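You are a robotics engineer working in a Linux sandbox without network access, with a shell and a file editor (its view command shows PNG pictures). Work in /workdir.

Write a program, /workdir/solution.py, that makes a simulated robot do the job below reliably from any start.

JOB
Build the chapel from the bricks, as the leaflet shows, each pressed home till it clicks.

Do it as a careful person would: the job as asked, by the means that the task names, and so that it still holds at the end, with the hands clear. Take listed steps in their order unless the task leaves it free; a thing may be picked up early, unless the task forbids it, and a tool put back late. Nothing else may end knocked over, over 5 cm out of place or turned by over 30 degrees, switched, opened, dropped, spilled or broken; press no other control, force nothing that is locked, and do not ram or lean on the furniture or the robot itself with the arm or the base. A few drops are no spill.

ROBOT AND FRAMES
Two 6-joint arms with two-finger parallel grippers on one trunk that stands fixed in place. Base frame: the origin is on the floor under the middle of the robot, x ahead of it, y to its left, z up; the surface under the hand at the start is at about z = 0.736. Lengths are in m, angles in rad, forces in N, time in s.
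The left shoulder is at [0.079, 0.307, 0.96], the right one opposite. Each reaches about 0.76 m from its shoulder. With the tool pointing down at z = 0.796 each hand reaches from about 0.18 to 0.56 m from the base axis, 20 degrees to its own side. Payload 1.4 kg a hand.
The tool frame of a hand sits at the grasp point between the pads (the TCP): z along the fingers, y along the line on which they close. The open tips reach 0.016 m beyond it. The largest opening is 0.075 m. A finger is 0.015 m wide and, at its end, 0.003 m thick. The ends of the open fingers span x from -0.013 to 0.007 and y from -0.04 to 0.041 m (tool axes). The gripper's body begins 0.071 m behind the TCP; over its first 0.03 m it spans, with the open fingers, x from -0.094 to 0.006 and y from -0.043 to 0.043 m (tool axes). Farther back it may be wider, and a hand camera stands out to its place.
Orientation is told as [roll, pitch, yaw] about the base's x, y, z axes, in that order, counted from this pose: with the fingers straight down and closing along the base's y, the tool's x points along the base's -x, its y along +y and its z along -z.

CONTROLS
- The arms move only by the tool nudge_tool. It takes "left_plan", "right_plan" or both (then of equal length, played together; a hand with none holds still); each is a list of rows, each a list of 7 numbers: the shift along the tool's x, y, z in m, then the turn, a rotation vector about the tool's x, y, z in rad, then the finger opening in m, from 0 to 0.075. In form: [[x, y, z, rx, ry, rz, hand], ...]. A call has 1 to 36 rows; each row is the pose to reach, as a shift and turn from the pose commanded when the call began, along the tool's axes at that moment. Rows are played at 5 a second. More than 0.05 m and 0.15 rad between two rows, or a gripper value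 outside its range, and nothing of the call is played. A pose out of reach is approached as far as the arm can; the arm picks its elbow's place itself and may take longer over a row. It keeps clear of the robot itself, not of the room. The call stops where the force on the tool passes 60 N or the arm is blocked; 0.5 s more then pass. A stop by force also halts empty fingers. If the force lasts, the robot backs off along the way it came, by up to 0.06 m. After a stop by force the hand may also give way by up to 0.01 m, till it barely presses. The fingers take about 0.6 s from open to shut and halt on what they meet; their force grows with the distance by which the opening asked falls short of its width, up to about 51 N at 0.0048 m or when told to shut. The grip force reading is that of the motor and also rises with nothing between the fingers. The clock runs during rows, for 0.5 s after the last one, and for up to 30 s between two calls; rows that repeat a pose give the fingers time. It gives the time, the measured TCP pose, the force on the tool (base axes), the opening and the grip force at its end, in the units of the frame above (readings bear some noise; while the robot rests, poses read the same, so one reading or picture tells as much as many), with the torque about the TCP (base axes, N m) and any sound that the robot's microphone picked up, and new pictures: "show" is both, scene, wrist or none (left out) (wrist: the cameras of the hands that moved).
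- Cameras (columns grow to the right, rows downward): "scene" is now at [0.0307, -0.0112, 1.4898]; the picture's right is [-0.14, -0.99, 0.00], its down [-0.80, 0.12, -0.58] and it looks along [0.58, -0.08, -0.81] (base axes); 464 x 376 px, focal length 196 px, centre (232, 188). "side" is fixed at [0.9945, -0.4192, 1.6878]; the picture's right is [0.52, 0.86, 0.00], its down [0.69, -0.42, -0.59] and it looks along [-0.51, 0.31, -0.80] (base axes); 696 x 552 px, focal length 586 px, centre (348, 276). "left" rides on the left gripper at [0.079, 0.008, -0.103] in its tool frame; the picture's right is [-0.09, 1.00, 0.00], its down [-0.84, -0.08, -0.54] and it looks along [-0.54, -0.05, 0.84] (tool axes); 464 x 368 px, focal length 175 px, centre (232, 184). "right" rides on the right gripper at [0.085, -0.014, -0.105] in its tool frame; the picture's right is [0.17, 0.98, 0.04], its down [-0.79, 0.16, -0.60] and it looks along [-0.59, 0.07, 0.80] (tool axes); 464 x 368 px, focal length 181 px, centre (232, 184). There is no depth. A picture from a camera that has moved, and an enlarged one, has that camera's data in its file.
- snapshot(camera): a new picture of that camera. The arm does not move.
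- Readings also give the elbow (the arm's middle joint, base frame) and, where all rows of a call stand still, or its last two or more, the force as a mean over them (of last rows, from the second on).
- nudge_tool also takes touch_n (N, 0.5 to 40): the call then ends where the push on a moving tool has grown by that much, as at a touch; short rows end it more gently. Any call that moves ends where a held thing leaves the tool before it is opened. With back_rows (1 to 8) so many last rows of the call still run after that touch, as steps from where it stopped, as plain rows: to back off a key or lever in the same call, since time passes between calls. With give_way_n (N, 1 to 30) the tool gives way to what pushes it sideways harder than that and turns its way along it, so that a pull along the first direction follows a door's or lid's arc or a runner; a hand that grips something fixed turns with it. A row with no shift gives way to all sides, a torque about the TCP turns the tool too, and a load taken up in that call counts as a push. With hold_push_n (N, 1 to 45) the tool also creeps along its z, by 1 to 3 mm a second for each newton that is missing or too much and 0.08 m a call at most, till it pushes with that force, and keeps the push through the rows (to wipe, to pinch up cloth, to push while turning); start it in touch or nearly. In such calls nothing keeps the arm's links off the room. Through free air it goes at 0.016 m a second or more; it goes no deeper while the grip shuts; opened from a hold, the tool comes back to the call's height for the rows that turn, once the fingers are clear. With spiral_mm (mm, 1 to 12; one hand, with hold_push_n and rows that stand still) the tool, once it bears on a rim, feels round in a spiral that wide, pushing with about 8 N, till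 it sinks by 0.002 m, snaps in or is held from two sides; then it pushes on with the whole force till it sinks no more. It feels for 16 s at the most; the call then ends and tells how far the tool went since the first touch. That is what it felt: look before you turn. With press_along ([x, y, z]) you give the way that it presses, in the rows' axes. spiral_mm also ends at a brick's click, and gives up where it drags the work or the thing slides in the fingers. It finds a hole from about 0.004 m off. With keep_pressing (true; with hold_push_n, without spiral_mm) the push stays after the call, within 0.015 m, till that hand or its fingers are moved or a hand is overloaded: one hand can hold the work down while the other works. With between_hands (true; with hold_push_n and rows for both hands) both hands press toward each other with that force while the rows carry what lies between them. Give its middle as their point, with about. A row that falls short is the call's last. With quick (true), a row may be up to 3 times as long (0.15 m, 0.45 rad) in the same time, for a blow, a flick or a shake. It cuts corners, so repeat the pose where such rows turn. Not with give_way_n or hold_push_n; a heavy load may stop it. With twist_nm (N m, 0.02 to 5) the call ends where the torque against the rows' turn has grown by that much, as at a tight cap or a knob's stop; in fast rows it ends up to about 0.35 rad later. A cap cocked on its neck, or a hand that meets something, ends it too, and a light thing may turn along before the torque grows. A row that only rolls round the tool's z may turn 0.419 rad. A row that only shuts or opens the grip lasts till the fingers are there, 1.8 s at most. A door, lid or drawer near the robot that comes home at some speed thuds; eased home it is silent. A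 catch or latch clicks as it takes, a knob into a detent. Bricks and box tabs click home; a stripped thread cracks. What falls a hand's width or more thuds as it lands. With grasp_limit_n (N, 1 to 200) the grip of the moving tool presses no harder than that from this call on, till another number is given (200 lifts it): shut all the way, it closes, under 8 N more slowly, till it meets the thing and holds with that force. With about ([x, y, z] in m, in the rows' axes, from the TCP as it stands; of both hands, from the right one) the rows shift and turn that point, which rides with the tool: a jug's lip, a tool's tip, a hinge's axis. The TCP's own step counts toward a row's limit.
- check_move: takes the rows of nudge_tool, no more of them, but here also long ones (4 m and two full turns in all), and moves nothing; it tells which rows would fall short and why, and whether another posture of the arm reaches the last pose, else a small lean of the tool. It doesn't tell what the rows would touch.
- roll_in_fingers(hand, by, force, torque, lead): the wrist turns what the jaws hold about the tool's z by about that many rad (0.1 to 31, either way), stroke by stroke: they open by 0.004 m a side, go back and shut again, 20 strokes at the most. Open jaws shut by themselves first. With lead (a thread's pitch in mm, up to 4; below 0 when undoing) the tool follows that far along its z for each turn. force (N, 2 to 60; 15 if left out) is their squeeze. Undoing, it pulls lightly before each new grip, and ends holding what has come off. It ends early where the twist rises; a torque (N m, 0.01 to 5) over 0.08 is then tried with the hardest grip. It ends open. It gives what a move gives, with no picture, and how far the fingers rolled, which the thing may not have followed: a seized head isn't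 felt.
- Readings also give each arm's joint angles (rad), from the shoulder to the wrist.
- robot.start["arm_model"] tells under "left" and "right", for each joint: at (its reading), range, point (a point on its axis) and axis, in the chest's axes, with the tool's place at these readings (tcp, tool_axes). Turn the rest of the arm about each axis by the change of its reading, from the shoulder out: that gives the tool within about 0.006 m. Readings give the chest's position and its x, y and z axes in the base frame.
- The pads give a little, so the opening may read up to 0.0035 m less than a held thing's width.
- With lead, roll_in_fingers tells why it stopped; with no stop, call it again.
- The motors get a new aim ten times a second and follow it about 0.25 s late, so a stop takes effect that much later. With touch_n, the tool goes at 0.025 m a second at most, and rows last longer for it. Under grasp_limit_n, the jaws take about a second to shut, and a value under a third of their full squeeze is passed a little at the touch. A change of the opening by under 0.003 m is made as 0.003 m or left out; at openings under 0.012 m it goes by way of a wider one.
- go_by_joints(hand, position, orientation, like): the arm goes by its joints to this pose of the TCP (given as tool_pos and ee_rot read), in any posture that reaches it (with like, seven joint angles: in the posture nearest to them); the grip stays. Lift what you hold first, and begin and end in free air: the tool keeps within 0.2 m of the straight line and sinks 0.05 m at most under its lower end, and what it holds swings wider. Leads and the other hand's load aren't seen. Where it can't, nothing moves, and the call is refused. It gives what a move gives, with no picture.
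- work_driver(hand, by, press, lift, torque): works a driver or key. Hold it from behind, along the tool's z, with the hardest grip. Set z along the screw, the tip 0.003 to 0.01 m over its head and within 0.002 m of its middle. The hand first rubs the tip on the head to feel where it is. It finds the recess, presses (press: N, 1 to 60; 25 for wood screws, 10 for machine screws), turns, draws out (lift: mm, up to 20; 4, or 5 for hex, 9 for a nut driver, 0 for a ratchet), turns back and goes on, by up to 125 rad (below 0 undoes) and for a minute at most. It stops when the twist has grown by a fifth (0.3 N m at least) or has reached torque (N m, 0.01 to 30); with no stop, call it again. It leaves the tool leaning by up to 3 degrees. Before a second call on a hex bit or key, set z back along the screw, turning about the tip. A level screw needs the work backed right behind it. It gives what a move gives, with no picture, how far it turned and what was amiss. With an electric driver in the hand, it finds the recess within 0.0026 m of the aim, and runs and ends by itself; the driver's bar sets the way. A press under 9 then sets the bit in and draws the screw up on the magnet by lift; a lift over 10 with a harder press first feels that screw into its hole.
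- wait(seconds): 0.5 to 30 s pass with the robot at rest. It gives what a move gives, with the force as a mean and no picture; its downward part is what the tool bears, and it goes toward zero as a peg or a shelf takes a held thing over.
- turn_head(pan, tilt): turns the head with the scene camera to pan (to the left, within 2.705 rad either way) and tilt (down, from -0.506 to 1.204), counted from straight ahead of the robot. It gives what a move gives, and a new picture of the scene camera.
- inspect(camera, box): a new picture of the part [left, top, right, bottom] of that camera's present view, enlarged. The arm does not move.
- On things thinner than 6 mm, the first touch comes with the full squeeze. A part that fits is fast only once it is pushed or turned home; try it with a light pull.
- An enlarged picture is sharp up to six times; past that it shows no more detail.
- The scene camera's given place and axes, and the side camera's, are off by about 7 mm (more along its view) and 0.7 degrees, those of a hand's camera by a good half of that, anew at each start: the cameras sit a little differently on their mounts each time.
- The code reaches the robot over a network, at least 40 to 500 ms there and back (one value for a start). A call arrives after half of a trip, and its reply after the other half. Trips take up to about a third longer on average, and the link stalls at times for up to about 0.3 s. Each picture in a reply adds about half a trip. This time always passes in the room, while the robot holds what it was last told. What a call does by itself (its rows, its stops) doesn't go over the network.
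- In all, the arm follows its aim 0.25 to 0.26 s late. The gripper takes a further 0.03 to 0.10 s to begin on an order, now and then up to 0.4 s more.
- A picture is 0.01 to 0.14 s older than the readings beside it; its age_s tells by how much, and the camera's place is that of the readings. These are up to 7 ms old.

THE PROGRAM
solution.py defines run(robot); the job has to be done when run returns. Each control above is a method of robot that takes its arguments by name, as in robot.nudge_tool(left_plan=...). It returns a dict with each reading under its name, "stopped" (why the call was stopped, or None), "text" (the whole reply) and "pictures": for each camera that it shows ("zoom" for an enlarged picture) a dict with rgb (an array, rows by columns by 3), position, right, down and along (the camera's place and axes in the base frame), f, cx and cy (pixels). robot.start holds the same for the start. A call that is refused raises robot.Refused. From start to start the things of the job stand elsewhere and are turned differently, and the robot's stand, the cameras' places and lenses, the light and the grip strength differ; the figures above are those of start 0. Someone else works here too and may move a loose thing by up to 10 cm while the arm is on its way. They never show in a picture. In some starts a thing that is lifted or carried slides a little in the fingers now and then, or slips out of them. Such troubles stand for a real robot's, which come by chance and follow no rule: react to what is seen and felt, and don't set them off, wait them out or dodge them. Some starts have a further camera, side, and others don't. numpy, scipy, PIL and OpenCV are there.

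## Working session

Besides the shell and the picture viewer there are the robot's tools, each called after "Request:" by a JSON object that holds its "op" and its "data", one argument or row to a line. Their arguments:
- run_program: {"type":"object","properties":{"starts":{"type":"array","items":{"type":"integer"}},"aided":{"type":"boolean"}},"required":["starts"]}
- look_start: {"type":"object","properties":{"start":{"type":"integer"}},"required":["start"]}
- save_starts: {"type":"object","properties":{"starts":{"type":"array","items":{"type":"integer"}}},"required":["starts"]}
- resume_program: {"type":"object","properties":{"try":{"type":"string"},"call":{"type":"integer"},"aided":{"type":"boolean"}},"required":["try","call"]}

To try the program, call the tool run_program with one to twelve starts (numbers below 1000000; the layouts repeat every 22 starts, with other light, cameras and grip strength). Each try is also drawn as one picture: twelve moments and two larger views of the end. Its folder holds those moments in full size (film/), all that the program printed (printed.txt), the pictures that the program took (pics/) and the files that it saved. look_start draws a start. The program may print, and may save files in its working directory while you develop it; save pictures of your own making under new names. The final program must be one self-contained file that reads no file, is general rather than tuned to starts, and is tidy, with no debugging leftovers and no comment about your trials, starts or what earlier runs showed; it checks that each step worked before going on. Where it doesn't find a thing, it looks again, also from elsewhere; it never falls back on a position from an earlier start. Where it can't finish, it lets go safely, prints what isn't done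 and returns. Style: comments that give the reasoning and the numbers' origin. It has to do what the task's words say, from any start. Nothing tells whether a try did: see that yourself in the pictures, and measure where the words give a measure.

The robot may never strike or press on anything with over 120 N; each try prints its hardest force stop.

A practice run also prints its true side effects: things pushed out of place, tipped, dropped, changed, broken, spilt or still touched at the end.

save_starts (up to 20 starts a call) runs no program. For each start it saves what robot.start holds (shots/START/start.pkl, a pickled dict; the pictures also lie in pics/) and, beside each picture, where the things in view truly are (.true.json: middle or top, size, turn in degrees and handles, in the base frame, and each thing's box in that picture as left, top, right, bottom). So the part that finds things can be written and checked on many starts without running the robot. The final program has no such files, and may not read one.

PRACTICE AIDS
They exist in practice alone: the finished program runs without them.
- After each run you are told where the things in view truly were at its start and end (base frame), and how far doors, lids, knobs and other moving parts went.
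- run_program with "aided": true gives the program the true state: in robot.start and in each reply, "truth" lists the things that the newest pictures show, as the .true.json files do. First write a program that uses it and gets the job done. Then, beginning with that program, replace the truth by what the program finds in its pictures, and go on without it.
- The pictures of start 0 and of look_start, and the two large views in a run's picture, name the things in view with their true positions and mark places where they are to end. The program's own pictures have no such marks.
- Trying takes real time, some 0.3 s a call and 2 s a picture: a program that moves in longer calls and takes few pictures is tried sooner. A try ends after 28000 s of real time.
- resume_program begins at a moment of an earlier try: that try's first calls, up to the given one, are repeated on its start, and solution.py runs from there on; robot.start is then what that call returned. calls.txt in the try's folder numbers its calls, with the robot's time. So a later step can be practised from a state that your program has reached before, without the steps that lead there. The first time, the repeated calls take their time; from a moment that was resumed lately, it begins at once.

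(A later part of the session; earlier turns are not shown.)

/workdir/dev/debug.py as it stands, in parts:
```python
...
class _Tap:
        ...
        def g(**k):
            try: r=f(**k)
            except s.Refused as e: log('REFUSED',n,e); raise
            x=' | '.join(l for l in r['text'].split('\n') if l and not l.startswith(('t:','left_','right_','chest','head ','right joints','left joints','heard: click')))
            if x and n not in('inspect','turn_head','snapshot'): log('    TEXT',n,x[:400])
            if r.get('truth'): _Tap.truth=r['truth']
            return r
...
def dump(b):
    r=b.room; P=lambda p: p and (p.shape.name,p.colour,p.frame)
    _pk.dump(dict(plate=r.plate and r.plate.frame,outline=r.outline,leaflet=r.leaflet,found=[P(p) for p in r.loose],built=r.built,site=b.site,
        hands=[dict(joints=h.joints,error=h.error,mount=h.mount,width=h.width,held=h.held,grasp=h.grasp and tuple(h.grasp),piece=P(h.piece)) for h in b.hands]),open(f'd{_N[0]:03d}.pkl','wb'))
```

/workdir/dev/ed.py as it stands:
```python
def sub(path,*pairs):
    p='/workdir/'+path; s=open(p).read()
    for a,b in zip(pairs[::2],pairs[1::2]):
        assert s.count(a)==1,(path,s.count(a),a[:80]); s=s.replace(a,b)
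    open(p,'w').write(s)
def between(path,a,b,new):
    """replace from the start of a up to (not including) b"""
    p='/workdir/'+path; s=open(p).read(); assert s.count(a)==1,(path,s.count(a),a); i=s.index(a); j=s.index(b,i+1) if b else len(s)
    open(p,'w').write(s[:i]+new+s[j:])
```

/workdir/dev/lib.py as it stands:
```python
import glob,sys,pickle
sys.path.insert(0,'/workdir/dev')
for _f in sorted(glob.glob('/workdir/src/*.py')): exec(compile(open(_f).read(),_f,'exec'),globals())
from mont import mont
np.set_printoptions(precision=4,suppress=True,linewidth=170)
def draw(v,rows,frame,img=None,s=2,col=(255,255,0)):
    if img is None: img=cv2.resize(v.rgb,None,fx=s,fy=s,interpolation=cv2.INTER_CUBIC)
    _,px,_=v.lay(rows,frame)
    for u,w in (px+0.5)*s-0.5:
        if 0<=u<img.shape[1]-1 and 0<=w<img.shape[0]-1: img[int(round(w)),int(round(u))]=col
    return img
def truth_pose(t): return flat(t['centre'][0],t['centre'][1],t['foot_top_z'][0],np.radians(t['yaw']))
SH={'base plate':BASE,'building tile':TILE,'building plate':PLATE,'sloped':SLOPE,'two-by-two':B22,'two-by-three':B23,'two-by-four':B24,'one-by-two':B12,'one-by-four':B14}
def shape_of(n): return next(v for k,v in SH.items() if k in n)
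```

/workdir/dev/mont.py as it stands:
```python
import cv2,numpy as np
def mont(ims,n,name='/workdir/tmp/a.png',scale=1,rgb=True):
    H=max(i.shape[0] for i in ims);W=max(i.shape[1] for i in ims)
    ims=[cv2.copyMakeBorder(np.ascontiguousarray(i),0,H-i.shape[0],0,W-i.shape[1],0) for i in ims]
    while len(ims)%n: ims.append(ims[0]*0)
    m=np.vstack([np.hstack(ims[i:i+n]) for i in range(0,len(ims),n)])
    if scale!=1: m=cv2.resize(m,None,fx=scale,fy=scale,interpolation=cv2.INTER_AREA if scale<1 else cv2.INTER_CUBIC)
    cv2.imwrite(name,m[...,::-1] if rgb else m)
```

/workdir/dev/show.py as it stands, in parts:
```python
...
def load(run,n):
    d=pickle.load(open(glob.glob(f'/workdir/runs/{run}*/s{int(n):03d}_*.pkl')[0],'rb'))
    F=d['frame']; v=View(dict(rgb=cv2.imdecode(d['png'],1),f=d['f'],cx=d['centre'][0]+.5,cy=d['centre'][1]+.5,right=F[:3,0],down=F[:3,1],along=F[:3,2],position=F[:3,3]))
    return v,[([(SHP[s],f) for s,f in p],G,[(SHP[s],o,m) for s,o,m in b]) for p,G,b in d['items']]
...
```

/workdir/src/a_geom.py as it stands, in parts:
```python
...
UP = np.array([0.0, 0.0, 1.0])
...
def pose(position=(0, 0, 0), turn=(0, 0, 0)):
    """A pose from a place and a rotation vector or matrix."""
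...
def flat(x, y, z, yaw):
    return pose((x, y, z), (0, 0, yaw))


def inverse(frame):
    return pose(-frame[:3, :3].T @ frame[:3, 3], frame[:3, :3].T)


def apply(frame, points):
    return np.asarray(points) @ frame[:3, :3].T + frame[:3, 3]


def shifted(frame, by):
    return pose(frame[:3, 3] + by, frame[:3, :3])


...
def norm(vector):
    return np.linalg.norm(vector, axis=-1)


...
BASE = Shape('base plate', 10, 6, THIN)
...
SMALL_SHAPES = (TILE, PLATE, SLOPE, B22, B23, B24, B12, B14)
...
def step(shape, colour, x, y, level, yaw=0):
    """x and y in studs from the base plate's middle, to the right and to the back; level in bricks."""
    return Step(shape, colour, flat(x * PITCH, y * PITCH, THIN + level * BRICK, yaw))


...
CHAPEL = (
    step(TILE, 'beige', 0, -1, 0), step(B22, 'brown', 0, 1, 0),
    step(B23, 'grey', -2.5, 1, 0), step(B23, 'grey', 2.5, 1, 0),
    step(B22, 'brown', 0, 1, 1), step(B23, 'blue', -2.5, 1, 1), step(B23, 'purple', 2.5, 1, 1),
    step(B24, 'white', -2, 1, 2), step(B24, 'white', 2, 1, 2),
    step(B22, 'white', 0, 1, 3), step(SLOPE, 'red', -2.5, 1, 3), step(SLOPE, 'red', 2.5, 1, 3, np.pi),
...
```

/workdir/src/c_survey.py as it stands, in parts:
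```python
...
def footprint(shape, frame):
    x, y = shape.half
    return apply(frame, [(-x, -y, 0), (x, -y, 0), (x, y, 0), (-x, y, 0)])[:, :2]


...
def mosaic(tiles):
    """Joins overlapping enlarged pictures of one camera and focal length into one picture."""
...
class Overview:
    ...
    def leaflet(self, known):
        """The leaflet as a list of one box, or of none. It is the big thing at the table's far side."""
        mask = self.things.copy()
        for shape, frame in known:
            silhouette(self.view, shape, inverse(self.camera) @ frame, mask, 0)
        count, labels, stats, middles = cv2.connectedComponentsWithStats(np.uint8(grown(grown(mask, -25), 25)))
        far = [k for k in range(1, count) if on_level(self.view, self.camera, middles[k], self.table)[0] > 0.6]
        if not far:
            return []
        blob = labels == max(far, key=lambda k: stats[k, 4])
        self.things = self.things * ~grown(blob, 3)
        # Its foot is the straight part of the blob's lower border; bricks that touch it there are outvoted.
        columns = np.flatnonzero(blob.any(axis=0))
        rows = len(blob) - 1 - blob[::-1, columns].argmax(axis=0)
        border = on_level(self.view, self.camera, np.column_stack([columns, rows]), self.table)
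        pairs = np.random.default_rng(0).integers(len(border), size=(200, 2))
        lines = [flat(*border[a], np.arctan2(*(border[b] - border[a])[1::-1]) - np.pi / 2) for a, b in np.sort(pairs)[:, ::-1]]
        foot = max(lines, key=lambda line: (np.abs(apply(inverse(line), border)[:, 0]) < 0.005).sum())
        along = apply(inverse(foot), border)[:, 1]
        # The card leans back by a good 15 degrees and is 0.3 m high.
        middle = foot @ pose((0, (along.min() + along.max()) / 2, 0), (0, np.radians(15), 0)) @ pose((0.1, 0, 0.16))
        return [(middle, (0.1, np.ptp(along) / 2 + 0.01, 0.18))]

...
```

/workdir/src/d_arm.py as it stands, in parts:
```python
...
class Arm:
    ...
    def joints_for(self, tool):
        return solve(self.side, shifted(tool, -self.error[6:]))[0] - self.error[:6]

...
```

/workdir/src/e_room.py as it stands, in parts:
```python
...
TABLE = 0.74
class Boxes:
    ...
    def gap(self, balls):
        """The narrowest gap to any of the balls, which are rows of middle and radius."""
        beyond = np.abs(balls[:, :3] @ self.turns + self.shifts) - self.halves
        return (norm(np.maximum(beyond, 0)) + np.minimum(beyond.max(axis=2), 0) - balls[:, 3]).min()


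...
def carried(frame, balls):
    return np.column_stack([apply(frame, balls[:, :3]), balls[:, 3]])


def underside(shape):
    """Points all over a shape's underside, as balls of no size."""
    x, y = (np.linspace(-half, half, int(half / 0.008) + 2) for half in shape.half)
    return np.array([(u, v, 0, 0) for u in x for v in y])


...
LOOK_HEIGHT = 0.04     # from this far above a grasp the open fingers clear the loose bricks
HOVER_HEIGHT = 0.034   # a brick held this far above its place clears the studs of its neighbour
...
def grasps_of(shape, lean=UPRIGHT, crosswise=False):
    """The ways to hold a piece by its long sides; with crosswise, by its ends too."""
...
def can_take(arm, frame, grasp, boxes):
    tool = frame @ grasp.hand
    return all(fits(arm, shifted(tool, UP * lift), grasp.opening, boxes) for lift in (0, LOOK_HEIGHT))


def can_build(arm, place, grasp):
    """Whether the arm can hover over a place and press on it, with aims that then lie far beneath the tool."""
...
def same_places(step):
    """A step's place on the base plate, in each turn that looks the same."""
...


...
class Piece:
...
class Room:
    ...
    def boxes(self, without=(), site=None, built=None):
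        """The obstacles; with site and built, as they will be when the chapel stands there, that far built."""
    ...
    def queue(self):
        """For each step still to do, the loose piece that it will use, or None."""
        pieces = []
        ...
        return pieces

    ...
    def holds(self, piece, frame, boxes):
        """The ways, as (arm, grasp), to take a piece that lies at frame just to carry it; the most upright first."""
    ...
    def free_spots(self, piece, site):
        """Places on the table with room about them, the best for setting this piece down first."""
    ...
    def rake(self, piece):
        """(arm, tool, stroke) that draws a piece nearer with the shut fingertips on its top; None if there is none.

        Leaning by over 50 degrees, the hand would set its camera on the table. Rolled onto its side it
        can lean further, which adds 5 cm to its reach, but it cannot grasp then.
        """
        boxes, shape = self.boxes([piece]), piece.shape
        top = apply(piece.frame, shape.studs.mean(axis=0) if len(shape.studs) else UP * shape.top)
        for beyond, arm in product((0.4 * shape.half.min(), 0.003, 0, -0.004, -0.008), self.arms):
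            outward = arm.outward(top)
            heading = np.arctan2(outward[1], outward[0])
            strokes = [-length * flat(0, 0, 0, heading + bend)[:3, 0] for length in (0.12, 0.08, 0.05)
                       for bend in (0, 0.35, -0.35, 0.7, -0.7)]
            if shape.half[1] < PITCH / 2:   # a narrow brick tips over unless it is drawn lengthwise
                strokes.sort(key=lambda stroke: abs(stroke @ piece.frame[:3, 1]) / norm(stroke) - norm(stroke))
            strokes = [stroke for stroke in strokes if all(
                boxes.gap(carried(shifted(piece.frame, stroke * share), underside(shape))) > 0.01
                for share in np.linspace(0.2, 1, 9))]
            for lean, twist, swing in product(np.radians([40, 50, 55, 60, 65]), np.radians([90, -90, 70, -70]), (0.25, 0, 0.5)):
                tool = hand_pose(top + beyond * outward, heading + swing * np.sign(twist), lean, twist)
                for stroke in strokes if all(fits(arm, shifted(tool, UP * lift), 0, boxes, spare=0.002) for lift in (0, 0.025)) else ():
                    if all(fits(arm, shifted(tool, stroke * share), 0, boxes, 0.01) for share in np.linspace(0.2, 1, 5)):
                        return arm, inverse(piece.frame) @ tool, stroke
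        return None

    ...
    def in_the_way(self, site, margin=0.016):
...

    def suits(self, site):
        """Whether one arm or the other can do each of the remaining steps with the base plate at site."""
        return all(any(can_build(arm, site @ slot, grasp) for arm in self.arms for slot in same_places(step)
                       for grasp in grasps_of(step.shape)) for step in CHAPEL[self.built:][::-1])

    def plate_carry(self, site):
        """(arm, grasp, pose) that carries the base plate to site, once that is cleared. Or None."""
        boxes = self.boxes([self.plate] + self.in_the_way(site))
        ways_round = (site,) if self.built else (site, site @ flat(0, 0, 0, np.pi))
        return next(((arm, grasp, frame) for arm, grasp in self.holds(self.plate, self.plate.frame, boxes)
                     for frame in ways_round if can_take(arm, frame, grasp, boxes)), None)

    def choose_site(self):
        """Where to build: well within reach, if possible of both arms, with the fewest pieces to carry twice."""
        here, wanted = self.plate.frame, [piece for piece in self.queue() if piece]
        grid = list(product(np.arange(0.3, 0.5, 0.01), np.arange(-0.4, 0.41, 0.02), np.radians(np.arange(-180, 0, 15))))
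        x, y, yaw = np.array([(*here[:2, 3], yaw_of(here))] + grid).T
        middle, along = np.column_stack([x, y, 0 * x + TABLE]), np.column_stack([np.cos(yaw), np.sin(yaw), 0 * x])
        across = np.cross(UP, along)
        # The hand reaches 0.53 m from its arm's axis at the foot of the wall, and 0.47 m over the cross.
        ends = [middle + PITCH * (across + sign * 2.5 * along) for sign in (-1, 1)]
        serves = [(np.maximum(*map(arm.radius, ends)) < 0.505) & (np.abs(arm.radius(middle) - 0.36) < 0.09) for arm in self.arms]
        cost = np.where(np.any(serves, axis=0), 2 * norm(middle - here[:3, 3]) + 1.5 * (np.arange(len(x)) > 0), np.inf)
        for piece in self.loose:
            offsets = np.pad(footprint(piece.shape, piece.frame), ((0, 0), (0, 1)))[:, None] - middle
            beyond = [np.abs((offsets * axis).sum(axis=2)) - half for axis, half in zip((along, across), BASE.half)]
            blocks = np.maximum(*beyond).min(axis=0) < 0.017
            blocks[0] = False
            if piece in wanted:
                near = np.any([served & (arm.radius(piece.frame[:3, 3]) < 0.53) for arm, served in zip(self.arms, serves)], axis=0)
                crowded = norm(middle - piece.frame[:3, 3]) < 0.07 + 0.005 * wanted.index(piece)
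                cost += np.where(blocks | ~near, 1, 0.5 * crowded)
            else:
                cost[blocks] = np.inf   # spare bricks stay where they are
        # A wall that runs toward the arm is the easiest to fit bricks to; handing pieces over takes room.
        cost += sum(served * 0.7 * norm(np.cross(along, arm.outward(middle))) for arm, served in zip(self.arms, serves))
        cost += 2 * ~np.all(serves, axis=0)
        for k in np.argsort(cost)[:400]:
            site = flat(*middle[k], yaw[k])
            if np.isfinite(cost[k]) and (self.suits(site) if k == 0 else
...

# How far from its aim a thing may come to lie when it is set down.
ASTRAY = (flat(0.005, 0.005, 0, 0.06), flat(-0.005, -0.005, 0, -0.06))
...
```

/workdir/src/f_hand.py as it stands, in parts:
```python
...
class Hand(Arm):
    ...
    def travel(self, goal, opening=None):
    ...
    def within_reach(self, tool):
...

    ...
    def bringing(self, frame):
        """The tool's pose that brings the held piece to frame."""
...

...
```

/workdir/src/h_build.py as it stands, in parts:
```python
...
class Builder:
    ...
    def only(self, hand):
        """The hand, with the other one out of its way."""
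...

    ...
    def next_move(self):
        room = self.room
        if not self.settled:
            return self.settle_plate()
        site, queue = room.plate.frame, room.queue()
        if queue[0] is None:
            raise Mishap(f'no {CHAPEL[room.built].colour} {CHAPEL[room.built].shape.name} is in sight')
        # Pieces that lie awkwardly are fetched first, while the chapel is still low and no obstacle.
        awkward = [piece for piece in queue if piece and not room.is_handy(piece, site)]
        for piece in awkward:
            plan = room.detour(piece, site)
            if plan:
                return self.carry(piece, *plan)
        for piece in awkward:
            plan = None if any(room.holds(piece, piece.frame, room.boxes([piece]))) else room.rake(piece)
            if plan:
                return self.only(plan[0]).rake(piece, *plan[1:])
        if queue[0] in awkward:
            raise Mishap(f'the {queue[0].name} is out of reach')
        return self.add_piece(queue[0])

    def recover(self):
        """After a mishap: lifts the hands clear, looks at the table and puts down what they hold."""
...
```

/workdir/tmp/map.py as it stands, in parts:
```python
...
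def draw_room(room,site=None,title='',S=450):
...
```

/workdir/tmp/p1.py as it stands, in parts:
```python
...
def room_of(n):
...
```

```bash
cd /workdir; python3 - <<'E'
import sys; sys.path.insert(0,'dev')
from ed import *
sub('src/e_room.py',"np.radians([90, -90, 70, -70]), (0.25, 0, 0.5)):","np.radians([90, -90, 70, -70]), (0.25, -0.2, 0.7)):")
E
cat > dev/sim.py <<'E'
"""offline run of the planner with perfect execution plus noise"""
import sys,time; sys.path.insert(0,'/workdir/dev')
from lib import *
import lib
lib.log=lambda *a:None; lib.six=lambda F,d=1:0; lib.dump=lambda b:None
M=pickle.load(open('/workdir/tmp/maps.pkl','rb')); SHP={s.name:s for s in SMALL_SHAPES}
class R: start=pickle.load(open('/workdir/shots/0/start.pkl','rb')); Refused=KeyError
def trial(n,seed,shove=False):
    rng=np.random.default_rng(seed*100+n); m=M[n]; b=Builder(R); room=b.room; ev=[]
    G=flat(*rng.normal(0,.005,2),0,rng.normal(0,.008))
    room.outline=m['outline']; room.leaflet=[(G@f,h) for f,h in m['leaflet']]; room.plate=Piece(BASE,'green',G@m['plate']); room.loose=[Piece(SHP[s],c,G@f) for s,c,f in m['found']]
    jit=lambda s=1: flat(*rng.normal(0,.003*s,2),0,rng.normal(0,.03*s))
    def survey():
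        b.only(None)
        if room.built==0 and room.plate.frame[1,0]>0: room.plate.frame=room.plate.frame@flat(0,0,0,np.pi)
    b.survey=survey
    for h in b.hands:
        h.error=rng.normal(0,1,9)*[.008,.01,.012,.035,.02,.025,.006,.006,.008]; h.joints=h.joints_for(h.home); h.reply=dict(stopped=None,t=0)
        def mk(h):
            def follow(path,opening=None,pace=1):
                h.joints=path[-1]
                if opening is not None: h.width=opening
            def take(piece,grasp):
                h.travel(shifted(piece.frame@grasp.hand,UP*LOOK_HEIGHT),grasp.opening); piece.frame=piece.frame@jit(.5)
                if not can_take(h,piece.frame,grasp,room.boxes([piece])): ev.append('n'); return False
                h.piece,h.grasp,h.width=piece,grasp,grasp.width; h.held=inverse(grasp.hand@h.mount); return True
            def set_down(frame):
                h.travel(h.bringing(shifted(frame,UP*LOOK_HEIGHT))); ev.append('P' if h.piece is room.plate else 'd'); h.piece.frame=frame@jit(); h.piece=None
            def rake(piece,hand,stroke):
                h.travel(shifted(piece.frame@hand,UP*.025),0); piece.frame=shifted(piece.frame,stroke); h.joints=h.joints_for(shifted(piece.frame@hand,UP*.03)); piece.frame=piece.frame@jit(3); ev.append('R')
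            h.follow,h.take,h.set_down,h.rake=follow,take,set_down,rake
        mk(h)
    def fit(h,piece,slot):
        h.travel(h.bringing(room.plate.frame@slot@pose(UP*HOVER_HEIGHT))); room.loose.remove(piece); room.built+=1; h.piece=None; ev.append(h.name[0])
        room.plate.frame=room.plate.frame@jit(1.3)
        if norm(footprint(BASE,b.site)-footprint(BASE,room.plate.frame)).max()>.012 and room.built<15: room.plate.frame=b.site@jit(.7)
        h.joints=h.joints_for(h.within_reach(shifted(room.plate.frame@slot@h.grasp.hand,UP*LOOK_HEIGHT))); h.width=h.grasp.width+.014
    b.fit=fit; survey(); t=time.time(); when=rng.integers(25) if shove else -1; fails=[]
    for k in range(90):
        if room.built==len(CHAPEL) or len(fails)>3: break
        if k==when:
            p=room.plate if rng.random()<.4 else room.queue()[rng.integers(len(room.queue()))]
            for _ in range(50):
                a=rng.uniform(0,6.3); F=shifted(p.frame,rng.uniform(.04,.1)*np.array([np.cos(a),np.sin(a),0]))
                if room.boxes([p]).gap(carried(F,underside(p.shape)))>.008 and cv2.pointPolygonTest(room.outline,tuple(F[:2,3]),True)>.06: p.frame=F; ev.append('!' if p is room.plate else '?'); b.recover(); break
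        try: b.next_move()
        except Mishap as e:
            fails.append(str(e)); ev.append('X')
            try: b.recover()
            except Mishap as e: fails.append('rec '+str(e))
    return b,''.join(ev),fails,time.time()-t
if __name__=='__main__':
    shove=sys.argv[1]=='s'
    for seed in eval(sys.argv[2]):
        for n in eval(sys.argv[3]):
            b,ev,fails,t=trial(n,seed,shove)
            if fails or b.room.built<18 or len(sys.argv)>4: print(n,seed,b.room.built,ev,set(fails) or '','%.0fs'%t,flush=True)
E
(python3 dev/sim.py n "[0]" "range(11)" v & python3 dev/sim.py n "[0]" "range(11,22)" v; wait) 2>&1 | sort -n
```

```text
0 0 18 dPdddddlddrdllrrlrrrrlrrlllr  3s
1 0 18 dPdddddddrlldrrllrrrllrrllll  2s
2 0 18 Pddddllrllrlrrllrllllrr  2s
3 0 18 Pdddddddrdllrldlllrlrrrrrrlr  2s
4 0 18 Pddddddddddrlrlrrlrrlllllllll  3s
5 0 18 dPddddRdrlllrlrrlrlrrrllll  2s
6 0 18 ddddddndrlrlllllrlrlrrllrr  2s
7 0 18 Pddddddddllrrlrlllllrrrlrll  2s
8 0 18 ddPdddddddRndrdrrlrrrrrllllrrrrl  3s
9 0 18 ddddrrrlrrlrrllrrrlrrr  2s
10 0 18 dPdddddrrrlrlrllrrrlrrlll  2s
11 0 18 PdddddddRdRdlrlrlrlrlrlrrrllll  2s
12 0 11 dPddddddlrllnrrlrrllXXXX {'the red 2x3 sloped brick is out of reach'} 6s
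13 0 18 dPddddddRdllrlrllllllrrrrrlr  2s
14 0 18 dnPdddddrllrllrrlrrrrrlllr  2s
15 0 18 dPddddrlrrlrrrllrrlrrlll  2s
16 0 18 PddddddRRdRdrrlrlrrlrrllrrrrrr  2s
17 0 18 PdddddddRdrlrrrrlllrrrrrllll  2s
18 0 18 Pddddrlrlrrrdrrlrrlrllrr  2s
19 0 18 Pnddddddrrrrrlrrllllrrrlrr  2s
20 0 18 dPnddddddddrdlrrllllrrrrlrrrrr  2s
21 0 18 dPddddddddrllrrllrrrrllrrlrl  2s
```

```bash
cd /workdir; cat > tmp/l12.py <<'E'
import sys,json; sys.path.insert(0,'tmp')
from p1 import *
for n in (12,11,5):
  room=room_of(n); F,h=room.leaflet[0]; print(n,apply(F,np.array([(-1,-1,-.89),(-1,1,-.89)])*h).round(3).tolist(),h, 'plate',room.plate.frame[:2,3])
  seen=set()
  for f in glob.glob(f'shots/{n}/pics/*.true.json'):
    d=json.load(open(f)); d=d if isinstance(d,list) else d.get('things',d)
    for t in d:
        if ('leaf' in t['name'] or 'base' in t['name']) and t['name'] not in seen: seen.add(t['name']); print({k:v for k,v in t.items() if k not in('box',)})
E
python3 tmp/l12.py; python3 - <<'E'
import cv2,glob
f=sorted(glob.glob('/workdir/shots/12/pics/*.png')); print(f)
E
ls tmp | head -50
```

```text
12 [[0.73, -0.182, 0.74], [0.679, 0.292, 0.74]] (0.1, np.float64(0.23847428887762076), 0.18) plate [0.5114 0.0117]
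{'name': 'green base plate', 'centre': [0.505, 0.018, 0.738], 'size': [0.16, 0.096, 0.011], 'yaw': 141.0, 'tilt': 0, 'foot_top_z': [0.732, 0.743]}
11 [[0.74, -0.314, 0.74], [0.748, 0.165, 0.74]] (0.1, np.float64(0.23973775511077255), 0.18) plate [ 0.6219 -0.0261]
{'name': 'green base plate', 'centre': [0.624, -0.023, 0.755], 'size': [0.16, 0.096, 0.011], 'yaw': 116.0, 'tilt': 0, 'foot_top_z': [0.75, 0.76]}
5 [[0.782, -0.247, 0.74], [0.76, 0.224, 0.74]] (0.1, np.float64(0.23543672040798924), 0.18) plate [ 0.4591 -0.0611]
{'name': 'green base plate', 'centre': [0.462, -0.058, 0.753], 'size': [0.16, 0.096, 0.011], 'yaw': 164.0, 'tilt': 0, 'foot_top_z': [0.747, 0.758]}
['/workdir/shots/12/pics/000_left.png', '/workdir/shots/12/pics/000_right.png', '/workdir/shots/12/pics/000_scene.png', '/workdir/shots/12/pics/000_side.png']
a.png
b.png
cal.pkl
cal.py
f.py
f2.py
f3.py
f4.py
far.py
far2.py
fing.pkl
found.pkl
h.py
j.py
j2.py
k.py
k2.py
l.py
l12.py
lip.py
lip2.py
m.py
m0.png
m1.png
m2.png
map.py
maps.pkl
o.py
o1
o2
o2.py
p1.py
q.py
q2.py
q3.py
q4.py
q5.py
q6.py
r.py
r1.py
r2.py
reg.py
reg2.py
st2.py
stat.py
sw.py
t.py
t2.py
t3.py
t4.py
```

```bash
cd /workdir; cat tmp/t6.py | head -30; python3 - <<'E'
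import cv2
a=cv2.imread('/workdir/shots/12/pics/000_side.png'); cv2.imwrite('/workdir/tmp/a.png',cv2.resize(a,None,fx=1.4,fy=1.4))
E
```

```text
import sys; sys.path.insert(0,'dev')
from lib import *
S=pickle.load(open('tmp/surveys.pkl','rb')); ims=[];out={}
for n in sorted(S):
    pic,TR=S[n]; v=View(pic)
    ov=Overview(pic,v.frame,0.74); B=ov.base_plate([(BASE,np.eye(4))]); lift=UP*(0.74-B[2,3]); B=levelled(shifted(B,lift))
    ov=Overview(pic,shifted(v.frame,lift),0.74); L=ov.leaflet([(BASE,B)])
    found=ov.loose_pieces([(BASE,B)])
    P=named(found,[s[:2] for s in CHAPEL]+list(SPARES))
    bad=[]
    off=np.array(TR[0]['centre'][:2])-B[:2,3]
    for t in TR[1:]:
        p=min(P,key=lambda p:norm(p.frame[:2,3]+off-t['centre'][:2]))
        if p.shape is not shape_of(t['name']) or not t['name'].startswith(p.colour) or norm(p.frame[:2,3]+off-t['centre'][:2])>.02: bad.append((t['name'],t['centre'],p.name))
    print(n,len(found),len(P),bad,'worst colour %.1f'%max(min(colour_miss(s.colour,c) for c in STOCK[s.shape]) for s in found))
    out[n]=dict(plate=B,outline=ov.outline,leaflet=L,found=[(p.shape.name,p.colour,p.frame) for p in P])
pickle.dump(out,open('tmp/maps.pkl','wb'))
```

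View /workdir/tmp/a.png

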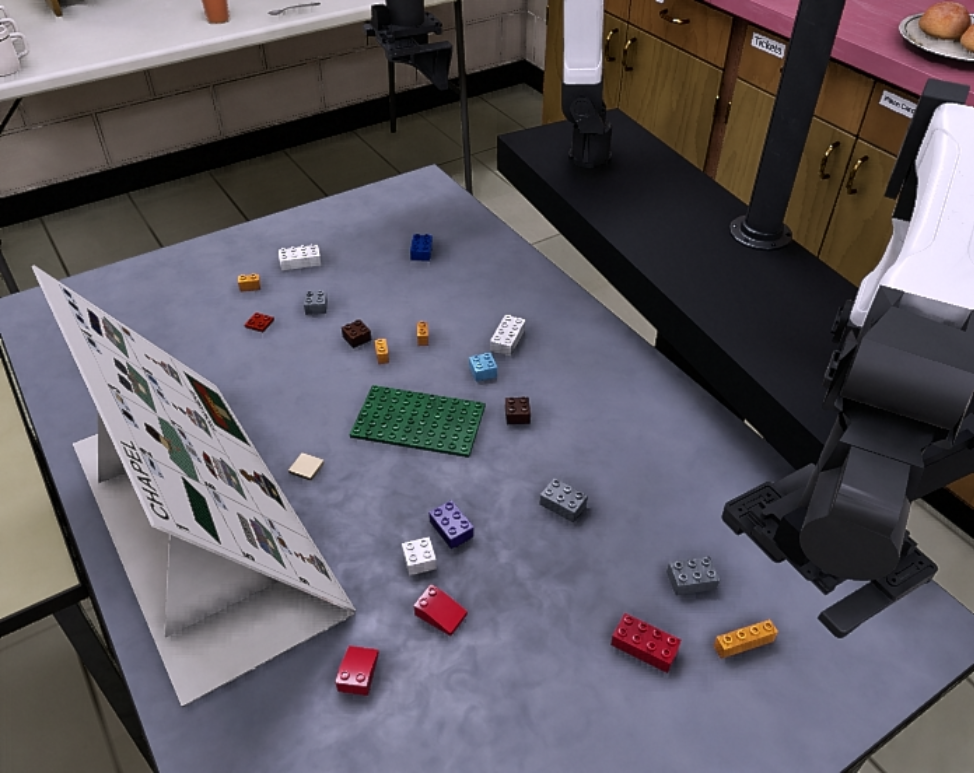

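```bash
cd /workdir; python3 - <<'E'
import sys; sys.path.insert(0,'dev')
from ed import *
sub('src/c_survey.py',"""        along = apply(inverse(foot), border)[:, 1]
""","""        back, along, _ = apply(inverse(foot), border).T
        along = along[back < 0.03]   # higher up, the card looks wider than it is
""")
E
python3 tmp/t6.py | awk '{printf "%s:%s/%s%s ",$1,$2,$3,$4}'; echo; python3 - <<'E'
import pickle
M=pickle.load(open('/workdir/tmp/maps.pkl','rb')); print([round(float(M[n]['leaflet'][0][1][1]),3) for n in M])
E
python3 dev/sim.py n "range(3)" "[12]" v
```

```text
[0.244, 0.244, 0.248, 0.247, 0.249, 0.235, 0.242, 0.248, 0.242, 0.236, 0.242, 0.24, 0.238, 0.239, 0.238, 0.239, 0.24, 0.235, 0.235, 0.248, 0.252, 0.23]
12 0 11 dPddddddlrllnrrlrrllXXXX {'the red 2x3 sloped brick is out of reach'} 6s
12 1 11 dPddddrdllrrrlrrllXXXX {'the red 2x3 sloped brick is out of reach'} 5s
12 2 11 PddddrrllrrlrrllXXXX {'the red 2x3 sloped brick is out of reach'} 5sTraceback (most recent call last):
  File "/workdir/tmp/t6.py", line 3, in <module>
    S=pickle.load(open('tmp/surveys.pkl','rb')); ims=[];out={}
                  ~~~~^^^^^^^^^^^^^^^^^^^^^^^^
FileNotFoundError: [Errno 2] No such file or directory: 'tmp/surveys.pkl'
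```

```bash
cd /workdir; du -sh . ; df -h . | tail -1; find runs -name "*.pkl" -size +2M | awk -F/ '{print $2}' | sort | uniq -c | awk '{printf "%s:%s ",$2,$1}'; ls runs/014_start5 runs/013* -d; ls runs | grep start12
```

```text
894M	.
/dev/vda        252G  2.3G   79G   3% /
004_start11:1 005_start2:1 006_start1:1 006_start11:1 006_start13:1 006_start16:1 006_start3:1 006_start4:1 006_start6:1 006_start8:1 008_start2:1 008_start4:1 009_start2:1 011_start9:1 013_start17:1 013_start4:1 014_start0:1 014_start12:1 014_start14:1 014_start17:1 014_start18:1 014_start19:1 014_start2:1 014_start20:1 014_start21:1 014_start5:1 014_start7:1 019_start28:2 019_start36:3 020_start28:2 020_start36:2 021_start28:2 021_start29:1 021_start32:3 021_start36:3 022_start29:1 022_start32:8 022_start36:3 runs/013_start17
runs/013_start4
runs/014_start5
014_start12
```

```bash
cd /workdir; ls runs/014_start12 runs/006_start1 runs/013_start4; grep -l surveys.pkl tmp/*.py; grep -B12 "surveys.pkl','wb" tmp/*.py | cut -c1-220
```

```text
runs/006_start1:
calls.txt
film.png
log.pkl
printed.txt
solution.py

runs/013_start4:
calls.txt
d001_sp.jpg
d002_sp.jpg
d003_sp.jpg
film.png
log.pkl
printed.txt
solution.py

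runs/014_start12:
calls.txt
film.png
log.pkl
printed.txt
solution.py
survey.pkl
tmp/q2.py
tmp/q3.py
tmp/r2.py
tmp/t5.py
tmp/t6.py
tmp/t5.py-import sys; sys.path.insert(0,'dev')
tmp/t5.py-from lib import *
tmp/t5.py-import time,re
tmp/t5.py-S={}
tmp/t5.py-for d in sorted(glob.glob('runs/00[67]*')):
tmp/t5.py-    log=pickle.load(open(d+'/log.pkl','rb')); z=[r['pictures']['zoom'] for n,k,r in log if n=='inspect'][:8]
tmp/t5.py-    S[int(d.split('start')[1])]=(mosaic(z),log[0][2]['truth'])
tmp/t5.py-for d in sorted(glob.glob('runs/014*')): S[int(d.split('start')[1])]=pickle.load(open(d+'/survey.pkl','rb'))
tmp/t5.py:pickle.dump(S,open('tmp/surveys.pkl','wb'))
```

```bash
cd /workdir; python3 - <<'E'
s=open('tmp/t5.py').read(); i=s.index("pickle.dump(S"); exec(s[:s.index('\n',i)]); print(sorted(S))
E
python3 tmp/t6.py | awk '{printf "%s:%s/%s%s ",$1,$2,$3,$4}'; echo; python3 - <<'E'
import pickle
M=pickle.load(open('/workdir/tmp/maps.pkl','rb')); print([round(float(M[n]['leaflet'][0][1][1]),3) for n in M])
E
python3 dev/sim.py n "range(3)" "[12]" v
```

```text
[0.244, 0.244, 0.248, 0.247, 0.249, 0.235, 0.242, 0.248, 0.242, 0.236, 0.242, 0.24, 0.238, 0.239, 0.238, 0.239, 0.24, 0.235, 0.235, 0.248, 0.252, 0.23]
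12 0 11 dPddddddlrllnrrlrrllXXXX {'the red 2x3 sloped brick is out of reach'} 5s
12 1 11 dPddddrdllrrrlrrllXXXX {'the red 2x3 sloped brick is out of reach'} 5s
12 2 11 PddddrrllrrlrrllXXXX {'the red 2x3 sloped brick is out of reach'} 5sTraceback (most recent call last):
  File "<stdin>", line 1, in <module>
  File "<string>", line 6, in <module>
FileNotFoundError: [Errno 2] No such file or directory: 'runs/007_start10/log.pkl'
Traceback (most recent call last):
  File "/workdir/tmp/t6.py", line 3, in <module>
    S=pickle.load(open('tmp/surveys.pkl','rb')); ims=[];out={}
                  ~~~~^^^^^^^^^^^^^^^^^^^^^^^^
FileNotFoundError: [Errno 2] No such file or directory: 'tmp/surveys.pkl'
```

```bash
cd /workdir; cat > tmp/t5.py <<'E'
import sys,os; sys.path.insert(0,'dev')
from lib import *
os.makedirs('tmp/sv',exist_ok=True)
for d in sorted(glob.glob('runs/00[67]*/log.pkl')):
    log=pickle.load(open(d,'rb')); z=[r['pictures']['zoom'] for n,k,r in log if n=='inspect'][:8]
    pickle.dump((mosaic(z),log[0][2]['truth']),open(f"tmp/sv/{int(d.split('start')[1].split('/')[0])}.pkl",'wb'))
for d in sorted(glob.glob('runs/014*/survey.pkl')): os.system(f"cp {d} tmp/sv/{int(d.split('start')[1].split('/')[0])}.pkl")
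E
python3 tmp/t5.py; ls tmp/sv | tr '\n' ' '
sed -i "s#S=pickle.load(open('tmp/surveys.pkl','rb')); ims=\[\];out={}#S={int(f[7:-4]):pickle.load(open(f,'rb')) for f in glob.glob('tmp/sv/*.pkl')}; out=pickle.load(open('tmp/maps.pkl','rb'))#" tmp/t6.py
python3 tmp/t6.py | awk '{printf "%s:%s/%s%s ",$1,$2,$3,$4}'; echo; python3 - <<'E'
import pickle
M=pickle.load(open('/workdir/tmp/maps.pkl','rb')); print([round(float(M[n]['leaflet'][0][1][1]),3) for n in M])
E
python3 dev/sim.py n "range(3)" "[12]" v
```

```text
0.pkl 1.pkl 11.pkl 12.pkl 13.pkl 14.pkl 16.pkl 17.pkl 18.pkl 19.pkl 2.pkl 20.pkl 21.pkl 3.pkl 4.pkl 5.pkl 6.pkl 7.pkl 8.pkl 0:20/20[] 1:20/20[] 2:20/20[] 3:20/20[] 4:20/20[] 5:20/20[] 6:20/20[] 7:20/20[] 8:20/20[] 11:20/20[] 12:20/20[] 13:20/20[] 14:20/20[] 16:20/20[] 17:20/20[] 18:20/20[] 19:20/20[] 20:20/20[] 21:20/20[] 
[0.228, 0.225, 0.224, 0.227, 0.226, 0.225, 0.223, 0.226, 0.227, 0.236, 0.242, 0.225, 0.225, 0.227, 0.225, 0.239, 0.225, 0.225, 0.222, 0.225, 0.225, 0.226]
12 0 18 dPdddddddlrdllrrlrrllllrrrlr  2s
12 1 18 dPdddddrlllnrrlrrllllrrrlr  2s
12 2 18 Pdddddrnrdlrrrlrrllllrrrlr  2s
```

```bash
cd /workdir; (python3 dev/sim.py n "range(1,5)" "range(22)" > tmp/o1 2>&1 & python3 dev/sim.py s "range(5,9)" "range(22)" > tmp/o2 2>&1; wait); cat tmp/o1; echo; cat tmp/o2
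```

```text
11 2 7 PdddndddRdRdldrlrlllXXXX {'the white 2x4 brick is out of reach'} 4s

2 5 18 PddddrlXPrlrrrrrl?dlrlrlllr {'the grey 2x3 brick is out of reach'} 2s
5 5 15 dPdddRnnR!PPdllllrlrrlrlrrrlXXXX {'the yellow 1x2 brick is out of reach'} 7s
5 6 15 dPdddRRdrlllrlrrlrlr!rrlXXXX {'the yellow 1x2 brick is out of reach'} 6s
14 7 18 dPddddldlXPr?ddllllrlrrrrrlllr {'the grey 2x3 brick is out of reach'} 3s
```

```bash
cd /workdir; cat > tmp/de.py <<'E'
import sys; sys.path.insert(0,'dev'); sys.path.insert(0,'tmp')
from sim import *
from map import draw_room
ims=[]
for n,s,sh in eval(sys.argv[1]):
    b,ev,f,t=trial(n,s,sh); r=b.room; p=r.queue()[0]; st=CHAPEL[r.built]
    print(n,s,p.name,p.frame[:2,3],[(a.name,round(g.lean,2)) for a,g in islice(r.holds(p,p.frame,r.boxes([p])),5)],[a.name for a in r.arms if any(can_build(a,r.plate.frame@sl,g) for sl in same_places(st) for g in grasps_of(st.shape))],len(r.free_spots(p,r.plate.frame)))
    ims.append(draw_room(r,title=f'{n} {s}'))
cv2.imwrite('tmp/a.png',np.hstack(ims))
E
python3 tmp/de.py "[(11,2,0),(5,6,1)]"
```

```text
11 2 white 2x4 brick [ 0.4391 -0.1426] [('right', np.float64(0.26)), ('right', np.float64(0.26)), ('right', np.float64(0.26)), ('right', np.float64(0.44)), ('right', np.float64(0.44))] ['left'] 227
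5 6 yellow 1x2 brick [0.6097 0.3119] [] ['left', 'right'] 446
```

View /workdir/tmp/a.png

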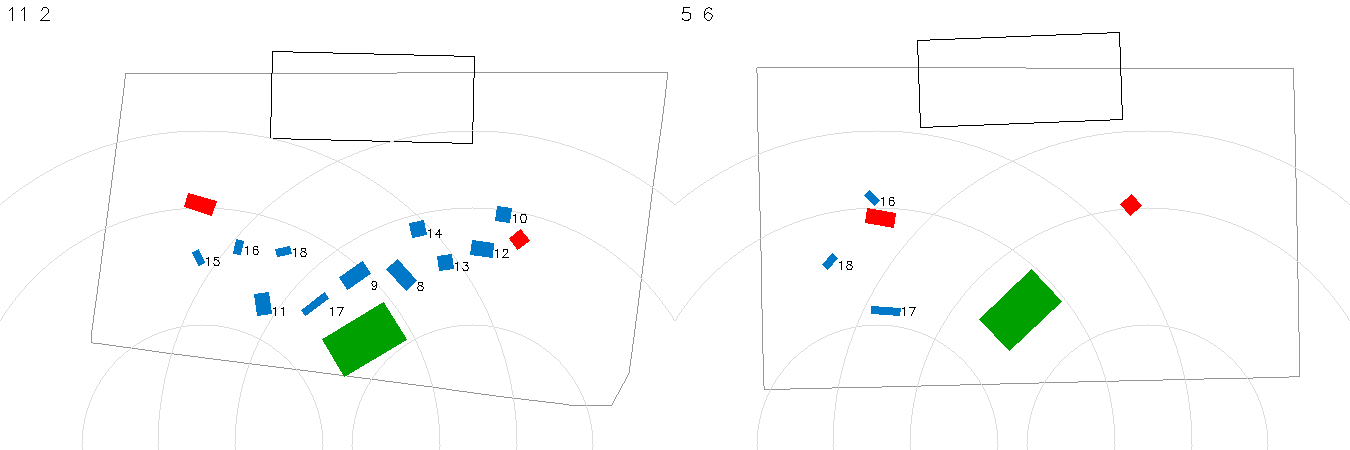

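```bash
cd /workdir; cat > tmp/both.py <<'E'
import sys; sys.path.insert(0,'tmp')
from p1 import *
room=room_of(0); key=[CHAPEL[k] for k in (0,2,3,7,8,10,11,16,17)]
def serves(a,site): return [any(can_build(a,site@sl,g) for sl in same_places(st) for g in grasps_of(st.shape)) for st in key]
for yaw in (-90,-75,-60,-45,-30):
    print('yaw',yaw)
    for x in np.arange(.43,.28,-.02):
        print('%.2f'%x,' '.join(''.join(str(9-sum(serves(a,flat(x,y,TABLE,np.radians(yaw))))).replace('0','.') for a in room.arms) for y in np.arange(.12,-.121,-.02)))
E
time python3 tmp/both.py
```

```text
yaw -90
0.43 .9 .7 .5 .5 .5 13 11 31 5. 5. 5. 7. 9.
0.41 .7 .5 .5 .5 .3 .1 .. 1. 3. 5. 5. 5. 7.
0.39 .5 .5 .5 .3 .1 .. .. .. 1. 3. 5. 5. 5.
0.37 .5 .5 .3 .1 .. .. .. .. .. 1. 3. 5. 5.
0.35 .5 .3 .1 .. .. .. .. .. .. .. 1. 3. 5.
0.33 .5 .1 .. .. .. .. .. .. .. .. .. 1. 5.
0.31 .2 .. .. .. .. .. .. .. .. .. .. .. 2.
0.29 11 11 11 11 11 11 11 11 11 11 11 11 11
yaw -75
0.43 .9 .8 .7 .5 .5 .3 12 32 51 51 5. 5. 8.
0.41 .8 .7 .5 .5 .2 .2 .1 .1 1. 5. 5. 5. 5.
0.39 .7 .5 .5 .3 .2 .1 .. .. .. 1. 5. 5. 5.
0.37 .5 .5 .3 .1 .1 .. .. .. .. .. 2. 5. 5.
0.35 .5 .3 .1 .1 .. .. .. .. .. .. .. 3. 5.
0.33 .5 .2 .1 .. .. .. .. .. .. .. .. .. 3.
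0.31 .3 .1 .. .. .. .. .. .. .. .. .. .. 1.
0.29 12 11 11 11 11 11 11 11 11 11 11 11 11
yaw -60
0.43 .9 .8 .8 .7 .4 .2 .2 12 52 52 51 51 6.
0.41 .8 .8 .7 .5 .2 .2 .2 .2 11 51 51 5. 5.
0.39 .8 .7 .5 .2 .2 .2 .1 .1 .. 1. 5. 5. 5.
0.37 .7 .5 .3 .2 .2 .1 .. .. .. .. 1. 5. 5.
0.35 .5 .3 .2 .2 .1 .. .. .. .. .. .. 2. 5.
0.33 .4 .2 .2 .1 .. .. .. .. .. .. .. .. 3.
0.31 .3 .2 .1 .. .. .. .. .. .. .. .. .. 1.
0.29 34 23 22 22 22 22 22 22 22 22 22 22 22
yaw -45
0.43 .8 .8 .8 .8 .6 .2 .2 12 32 51 5. 6. 6.
0.41 .8 .8 .8 .6 .2 .2 .2 .2 11 3. 5. 5. 6.
0.39 .8 .8 .6 .2 .2 .2 .2 .1 .1 1. 3. 5. 5.
0.37 .8 .7 .2 .2 .2 .2 .1 .1 .. .. 1. 4. 5.
0.35 .7 .3 .2 .2 .2 .1 .1 .. .. .. .. 1. 5.
0.33 14 12 12 12 11 11 1. 1. 1. 1. 1. 1. 4.
0.31 12 12 12 11 2. 2. 2. 2. 3. 3. 3. 3. 4.
0.29 46 46 45 44 34 34 34 44 44 44 44 44 44
yaw -30
0.43 .8 .8 .8 .7 .5 .3 .2 12 31 5. 5. 6. 6.
0.41 .8 .8 .8 .4 .2 .2 .2 .1 .. 3. 5. 5. 6.
0.39 .8 .8 .6 .2 .2 .2 .1 .. .. .. 3. 51 51
0.37 18 17 12 12 12 11 1. 1. 1. 1. 1. 3. 53
0.35 18 14 12 22 21 21 2. 3. 3. 3. 3. 4. 6.
0.33 16 12 22 22 21 2. 3. 3. 3. 3. 3. 3. 5.
0.31 33 23 13 22 22 21 31 31 31 31 34 34 44
0.29 66 66 66 65 54 54 64 74 74 74 74 67 67
real	0m7.614s
user	0m7.748s
sys	0m0.032s
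```

```bash
cd /workdir; python3 - <<'E'
import sys; sys.path.insert(0,'dev')
from ed import *
between('src/e_room.py',"    def suits(self, site):","    def plate_carry(self, site):",
'''    def suits(self, site, which=any):
        """Whether any, or all, of the arms can do each of the remaining steps with the base plate at site."""
        return all(which(any(can_build(arm, site @ slot, grasp) for slot in same_places(step) for grasp in grasps_of(step.shape))
                         for arm in self.arms) for step in CHAPEL[self.built:][::-1])

''')
between('src/e_room.py',"    def choose_site(self):","# How far from its aim a thing",
'''    def choose_site(self):
        """Where to build: if possible within reach of both arms, so that no piece has to be handed over."""
        here, wanted = self.plate.frame, self.queue()
        # Both arms reach all of a chapel that faces the robot from some 0.31 to 0.39 m ahead.
        best, ranked = flat(0.345, 0, TABLE, -np.pi / 2), [(0, here)]
        for x, y, turn in product(np.arange(-0.015, 0.1, 0.015), np.arange(-0.3, 0.31, 0.02), np.radians(np.arange(-45, 46, 15))):
            site = shifted(best, (x, y, 0)) @ flat(0, 0, 0, turn + np.pi * (self.built > 0 and here[1, 0] > 0))
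            blocking = self.in_the_way(site)
            inside = min(cv2.pointPolygonTest(self.outline, tuple(corner), True) for corner in footprint(BASE, site))
            if inside > 0.02 and all(piece in wanted for piece in blocking):   # spare bricks stay where they are
                ranked.append((1 + len(blocking) + 15 * np.hypot(x, y) + abs(turn), site))
        sites = [site for _, site in sorted(ranked, key=lambda entry: entry[0])]
        drifts = [flat(x, y, 0, 0) for x, y in product((-0.011, 0.011), repeat=2)]   # building drags the plate about
        for which, site in product((all, any), sites[:500]):
            if all(self.suits(drift @ site, which) for drift in drifts) and (site is here or self.plate_carry(site)):
                return site
        return None


''')
sub('src/e_room.py',"""                boxes.gap(carried(shifted(piece.frame, stroke * share), underside(shape))) > 0.01
                for share in np.linspace(0.2, 1, 9))]
""","""                boxes.gap(carried(shifted(piece.frame, stroke * share + UP * 0.02), underside(shape))) > 0.006 + 0.022 * share
                for share in np.linspace(0.2, 1, 9))]
""","""            strokes = [stroke for stroke in strokes if all(
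""","""            # The way has to be clear, and at its end there has to be room for the fingers.
            strokes = [stroke for stroke in strokes if all(
""")
sub('src/h_build.py',"""        if queue[0] in awkward:
            raise""","""        if queue[0] in awkward:
            self.settled = False
            raise""")
E
(python3 dev/sim.py n "range(1,5)" "range(22)" v > tmp/o1 2>&1 & python3 dev/sim.py s "range(5,9)" "range(22)" > tmp/o2 2>&1; wait); head -22 tmp/o1 | awk '{printf "%s:%s(%s) ",$1,$4,$5}'; echo; grep X tmp/o1; echo; cat tmp/o2
```

```text
0:ddPddddrrlrrrlrrrrrrrllll(3s) 1:dPdddddddrlrrrllrrrllrrlrrr(3s) 2:Pddlllllrlrrllrlllllr(3s) 3:Pdddddddrrlrllrlrlrrrrrrll(3s) 4:Pddddddddddrlllrllldrlrrrlrllr(3s) 5:dPddddRdRdrlrlrlrrlrlrrrllll(3s) 6:Pddddddrlrlllrlrlrlrrllrl(3s) 7:dPddddddddlrrrlrlllllrrrlrll(3s) 8:ddPddndddRdRdrrlldrrrrllrllrrrrr(4s) 9:Pddddrrrrrrdrrrlrrlrlrll(3s) 10:dPdddddrrrlrlrlrrrrlrrlrl(3s) 11:dPddndddRdRdRdrrlrlrlrrrlrrrllll(4s) 12:dPdddddllllnrrlrrllllrrrlr(3s) 13:dPddddRdlrrrrlrlrllrrllrlr(3s) 14:dPdddrllrllrrlrrrlrlllr(3s) 15:dPddddddrrrrlrrrllrrlrrlrl(3s) 16:PddddddRdRdrrlrlrrlrrllrrrlrr(4s) 17:Pdddddddddrlrrrrlllrrrlrllrl(3s) 18:Pddddddrrrlrrrrrrrrlrllrl(3s) 19:dPdddddrrrlrlrrlllrrrrlrr(3s) 20:dPddddddrldrrllrlrrrrlrrlrr(3s) 21:ddPdddddlrlrrrlrrrrllrllrl(3s) 
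1 2 17 dPddddddRdrlrrrllrrrllrrlrrXXXX {'the yellow 1x2 brick is out of reach'} 5s
5 4 15 dPdddRRdrlrlrlrrlrlrrrlXXXX {'the yellow 1x2 brick is out of reach'} 8s

11 5 18 dnXPddddddRdRdrrlr?lrlrrrlrrrllll {'the base plate cannot be taken'} 5s
16 8 11 P!ddddddRdRdrrlnrlnrrlrrlXXXX {'the red 2x3 sloped brick is out of reach'} 9s
```

```bash
cd /workdir; sed -i "s/cv2.imwrite('tmp\/a.png',np.hstack(ims))/cv2.imwrite('tmp\/a.png',np.hstack([i[:,90:-90] for i in ims]))/" tmp/de.py; python3 tmp/de.py "[(1,2,0),(5,4,0),(16,8,1)]"
```

```text
1 2 yellow 1x2 brick [0.2594 0.0349] [] ['left', 'right'] 508
5 4 yellow 1x2 brick [0.6128 0.3348] [] ['left', 'right'] 476
16 8 red 2x3 sloped brick [0.4002 0.0173] [] ['left', 'right'] 325
```

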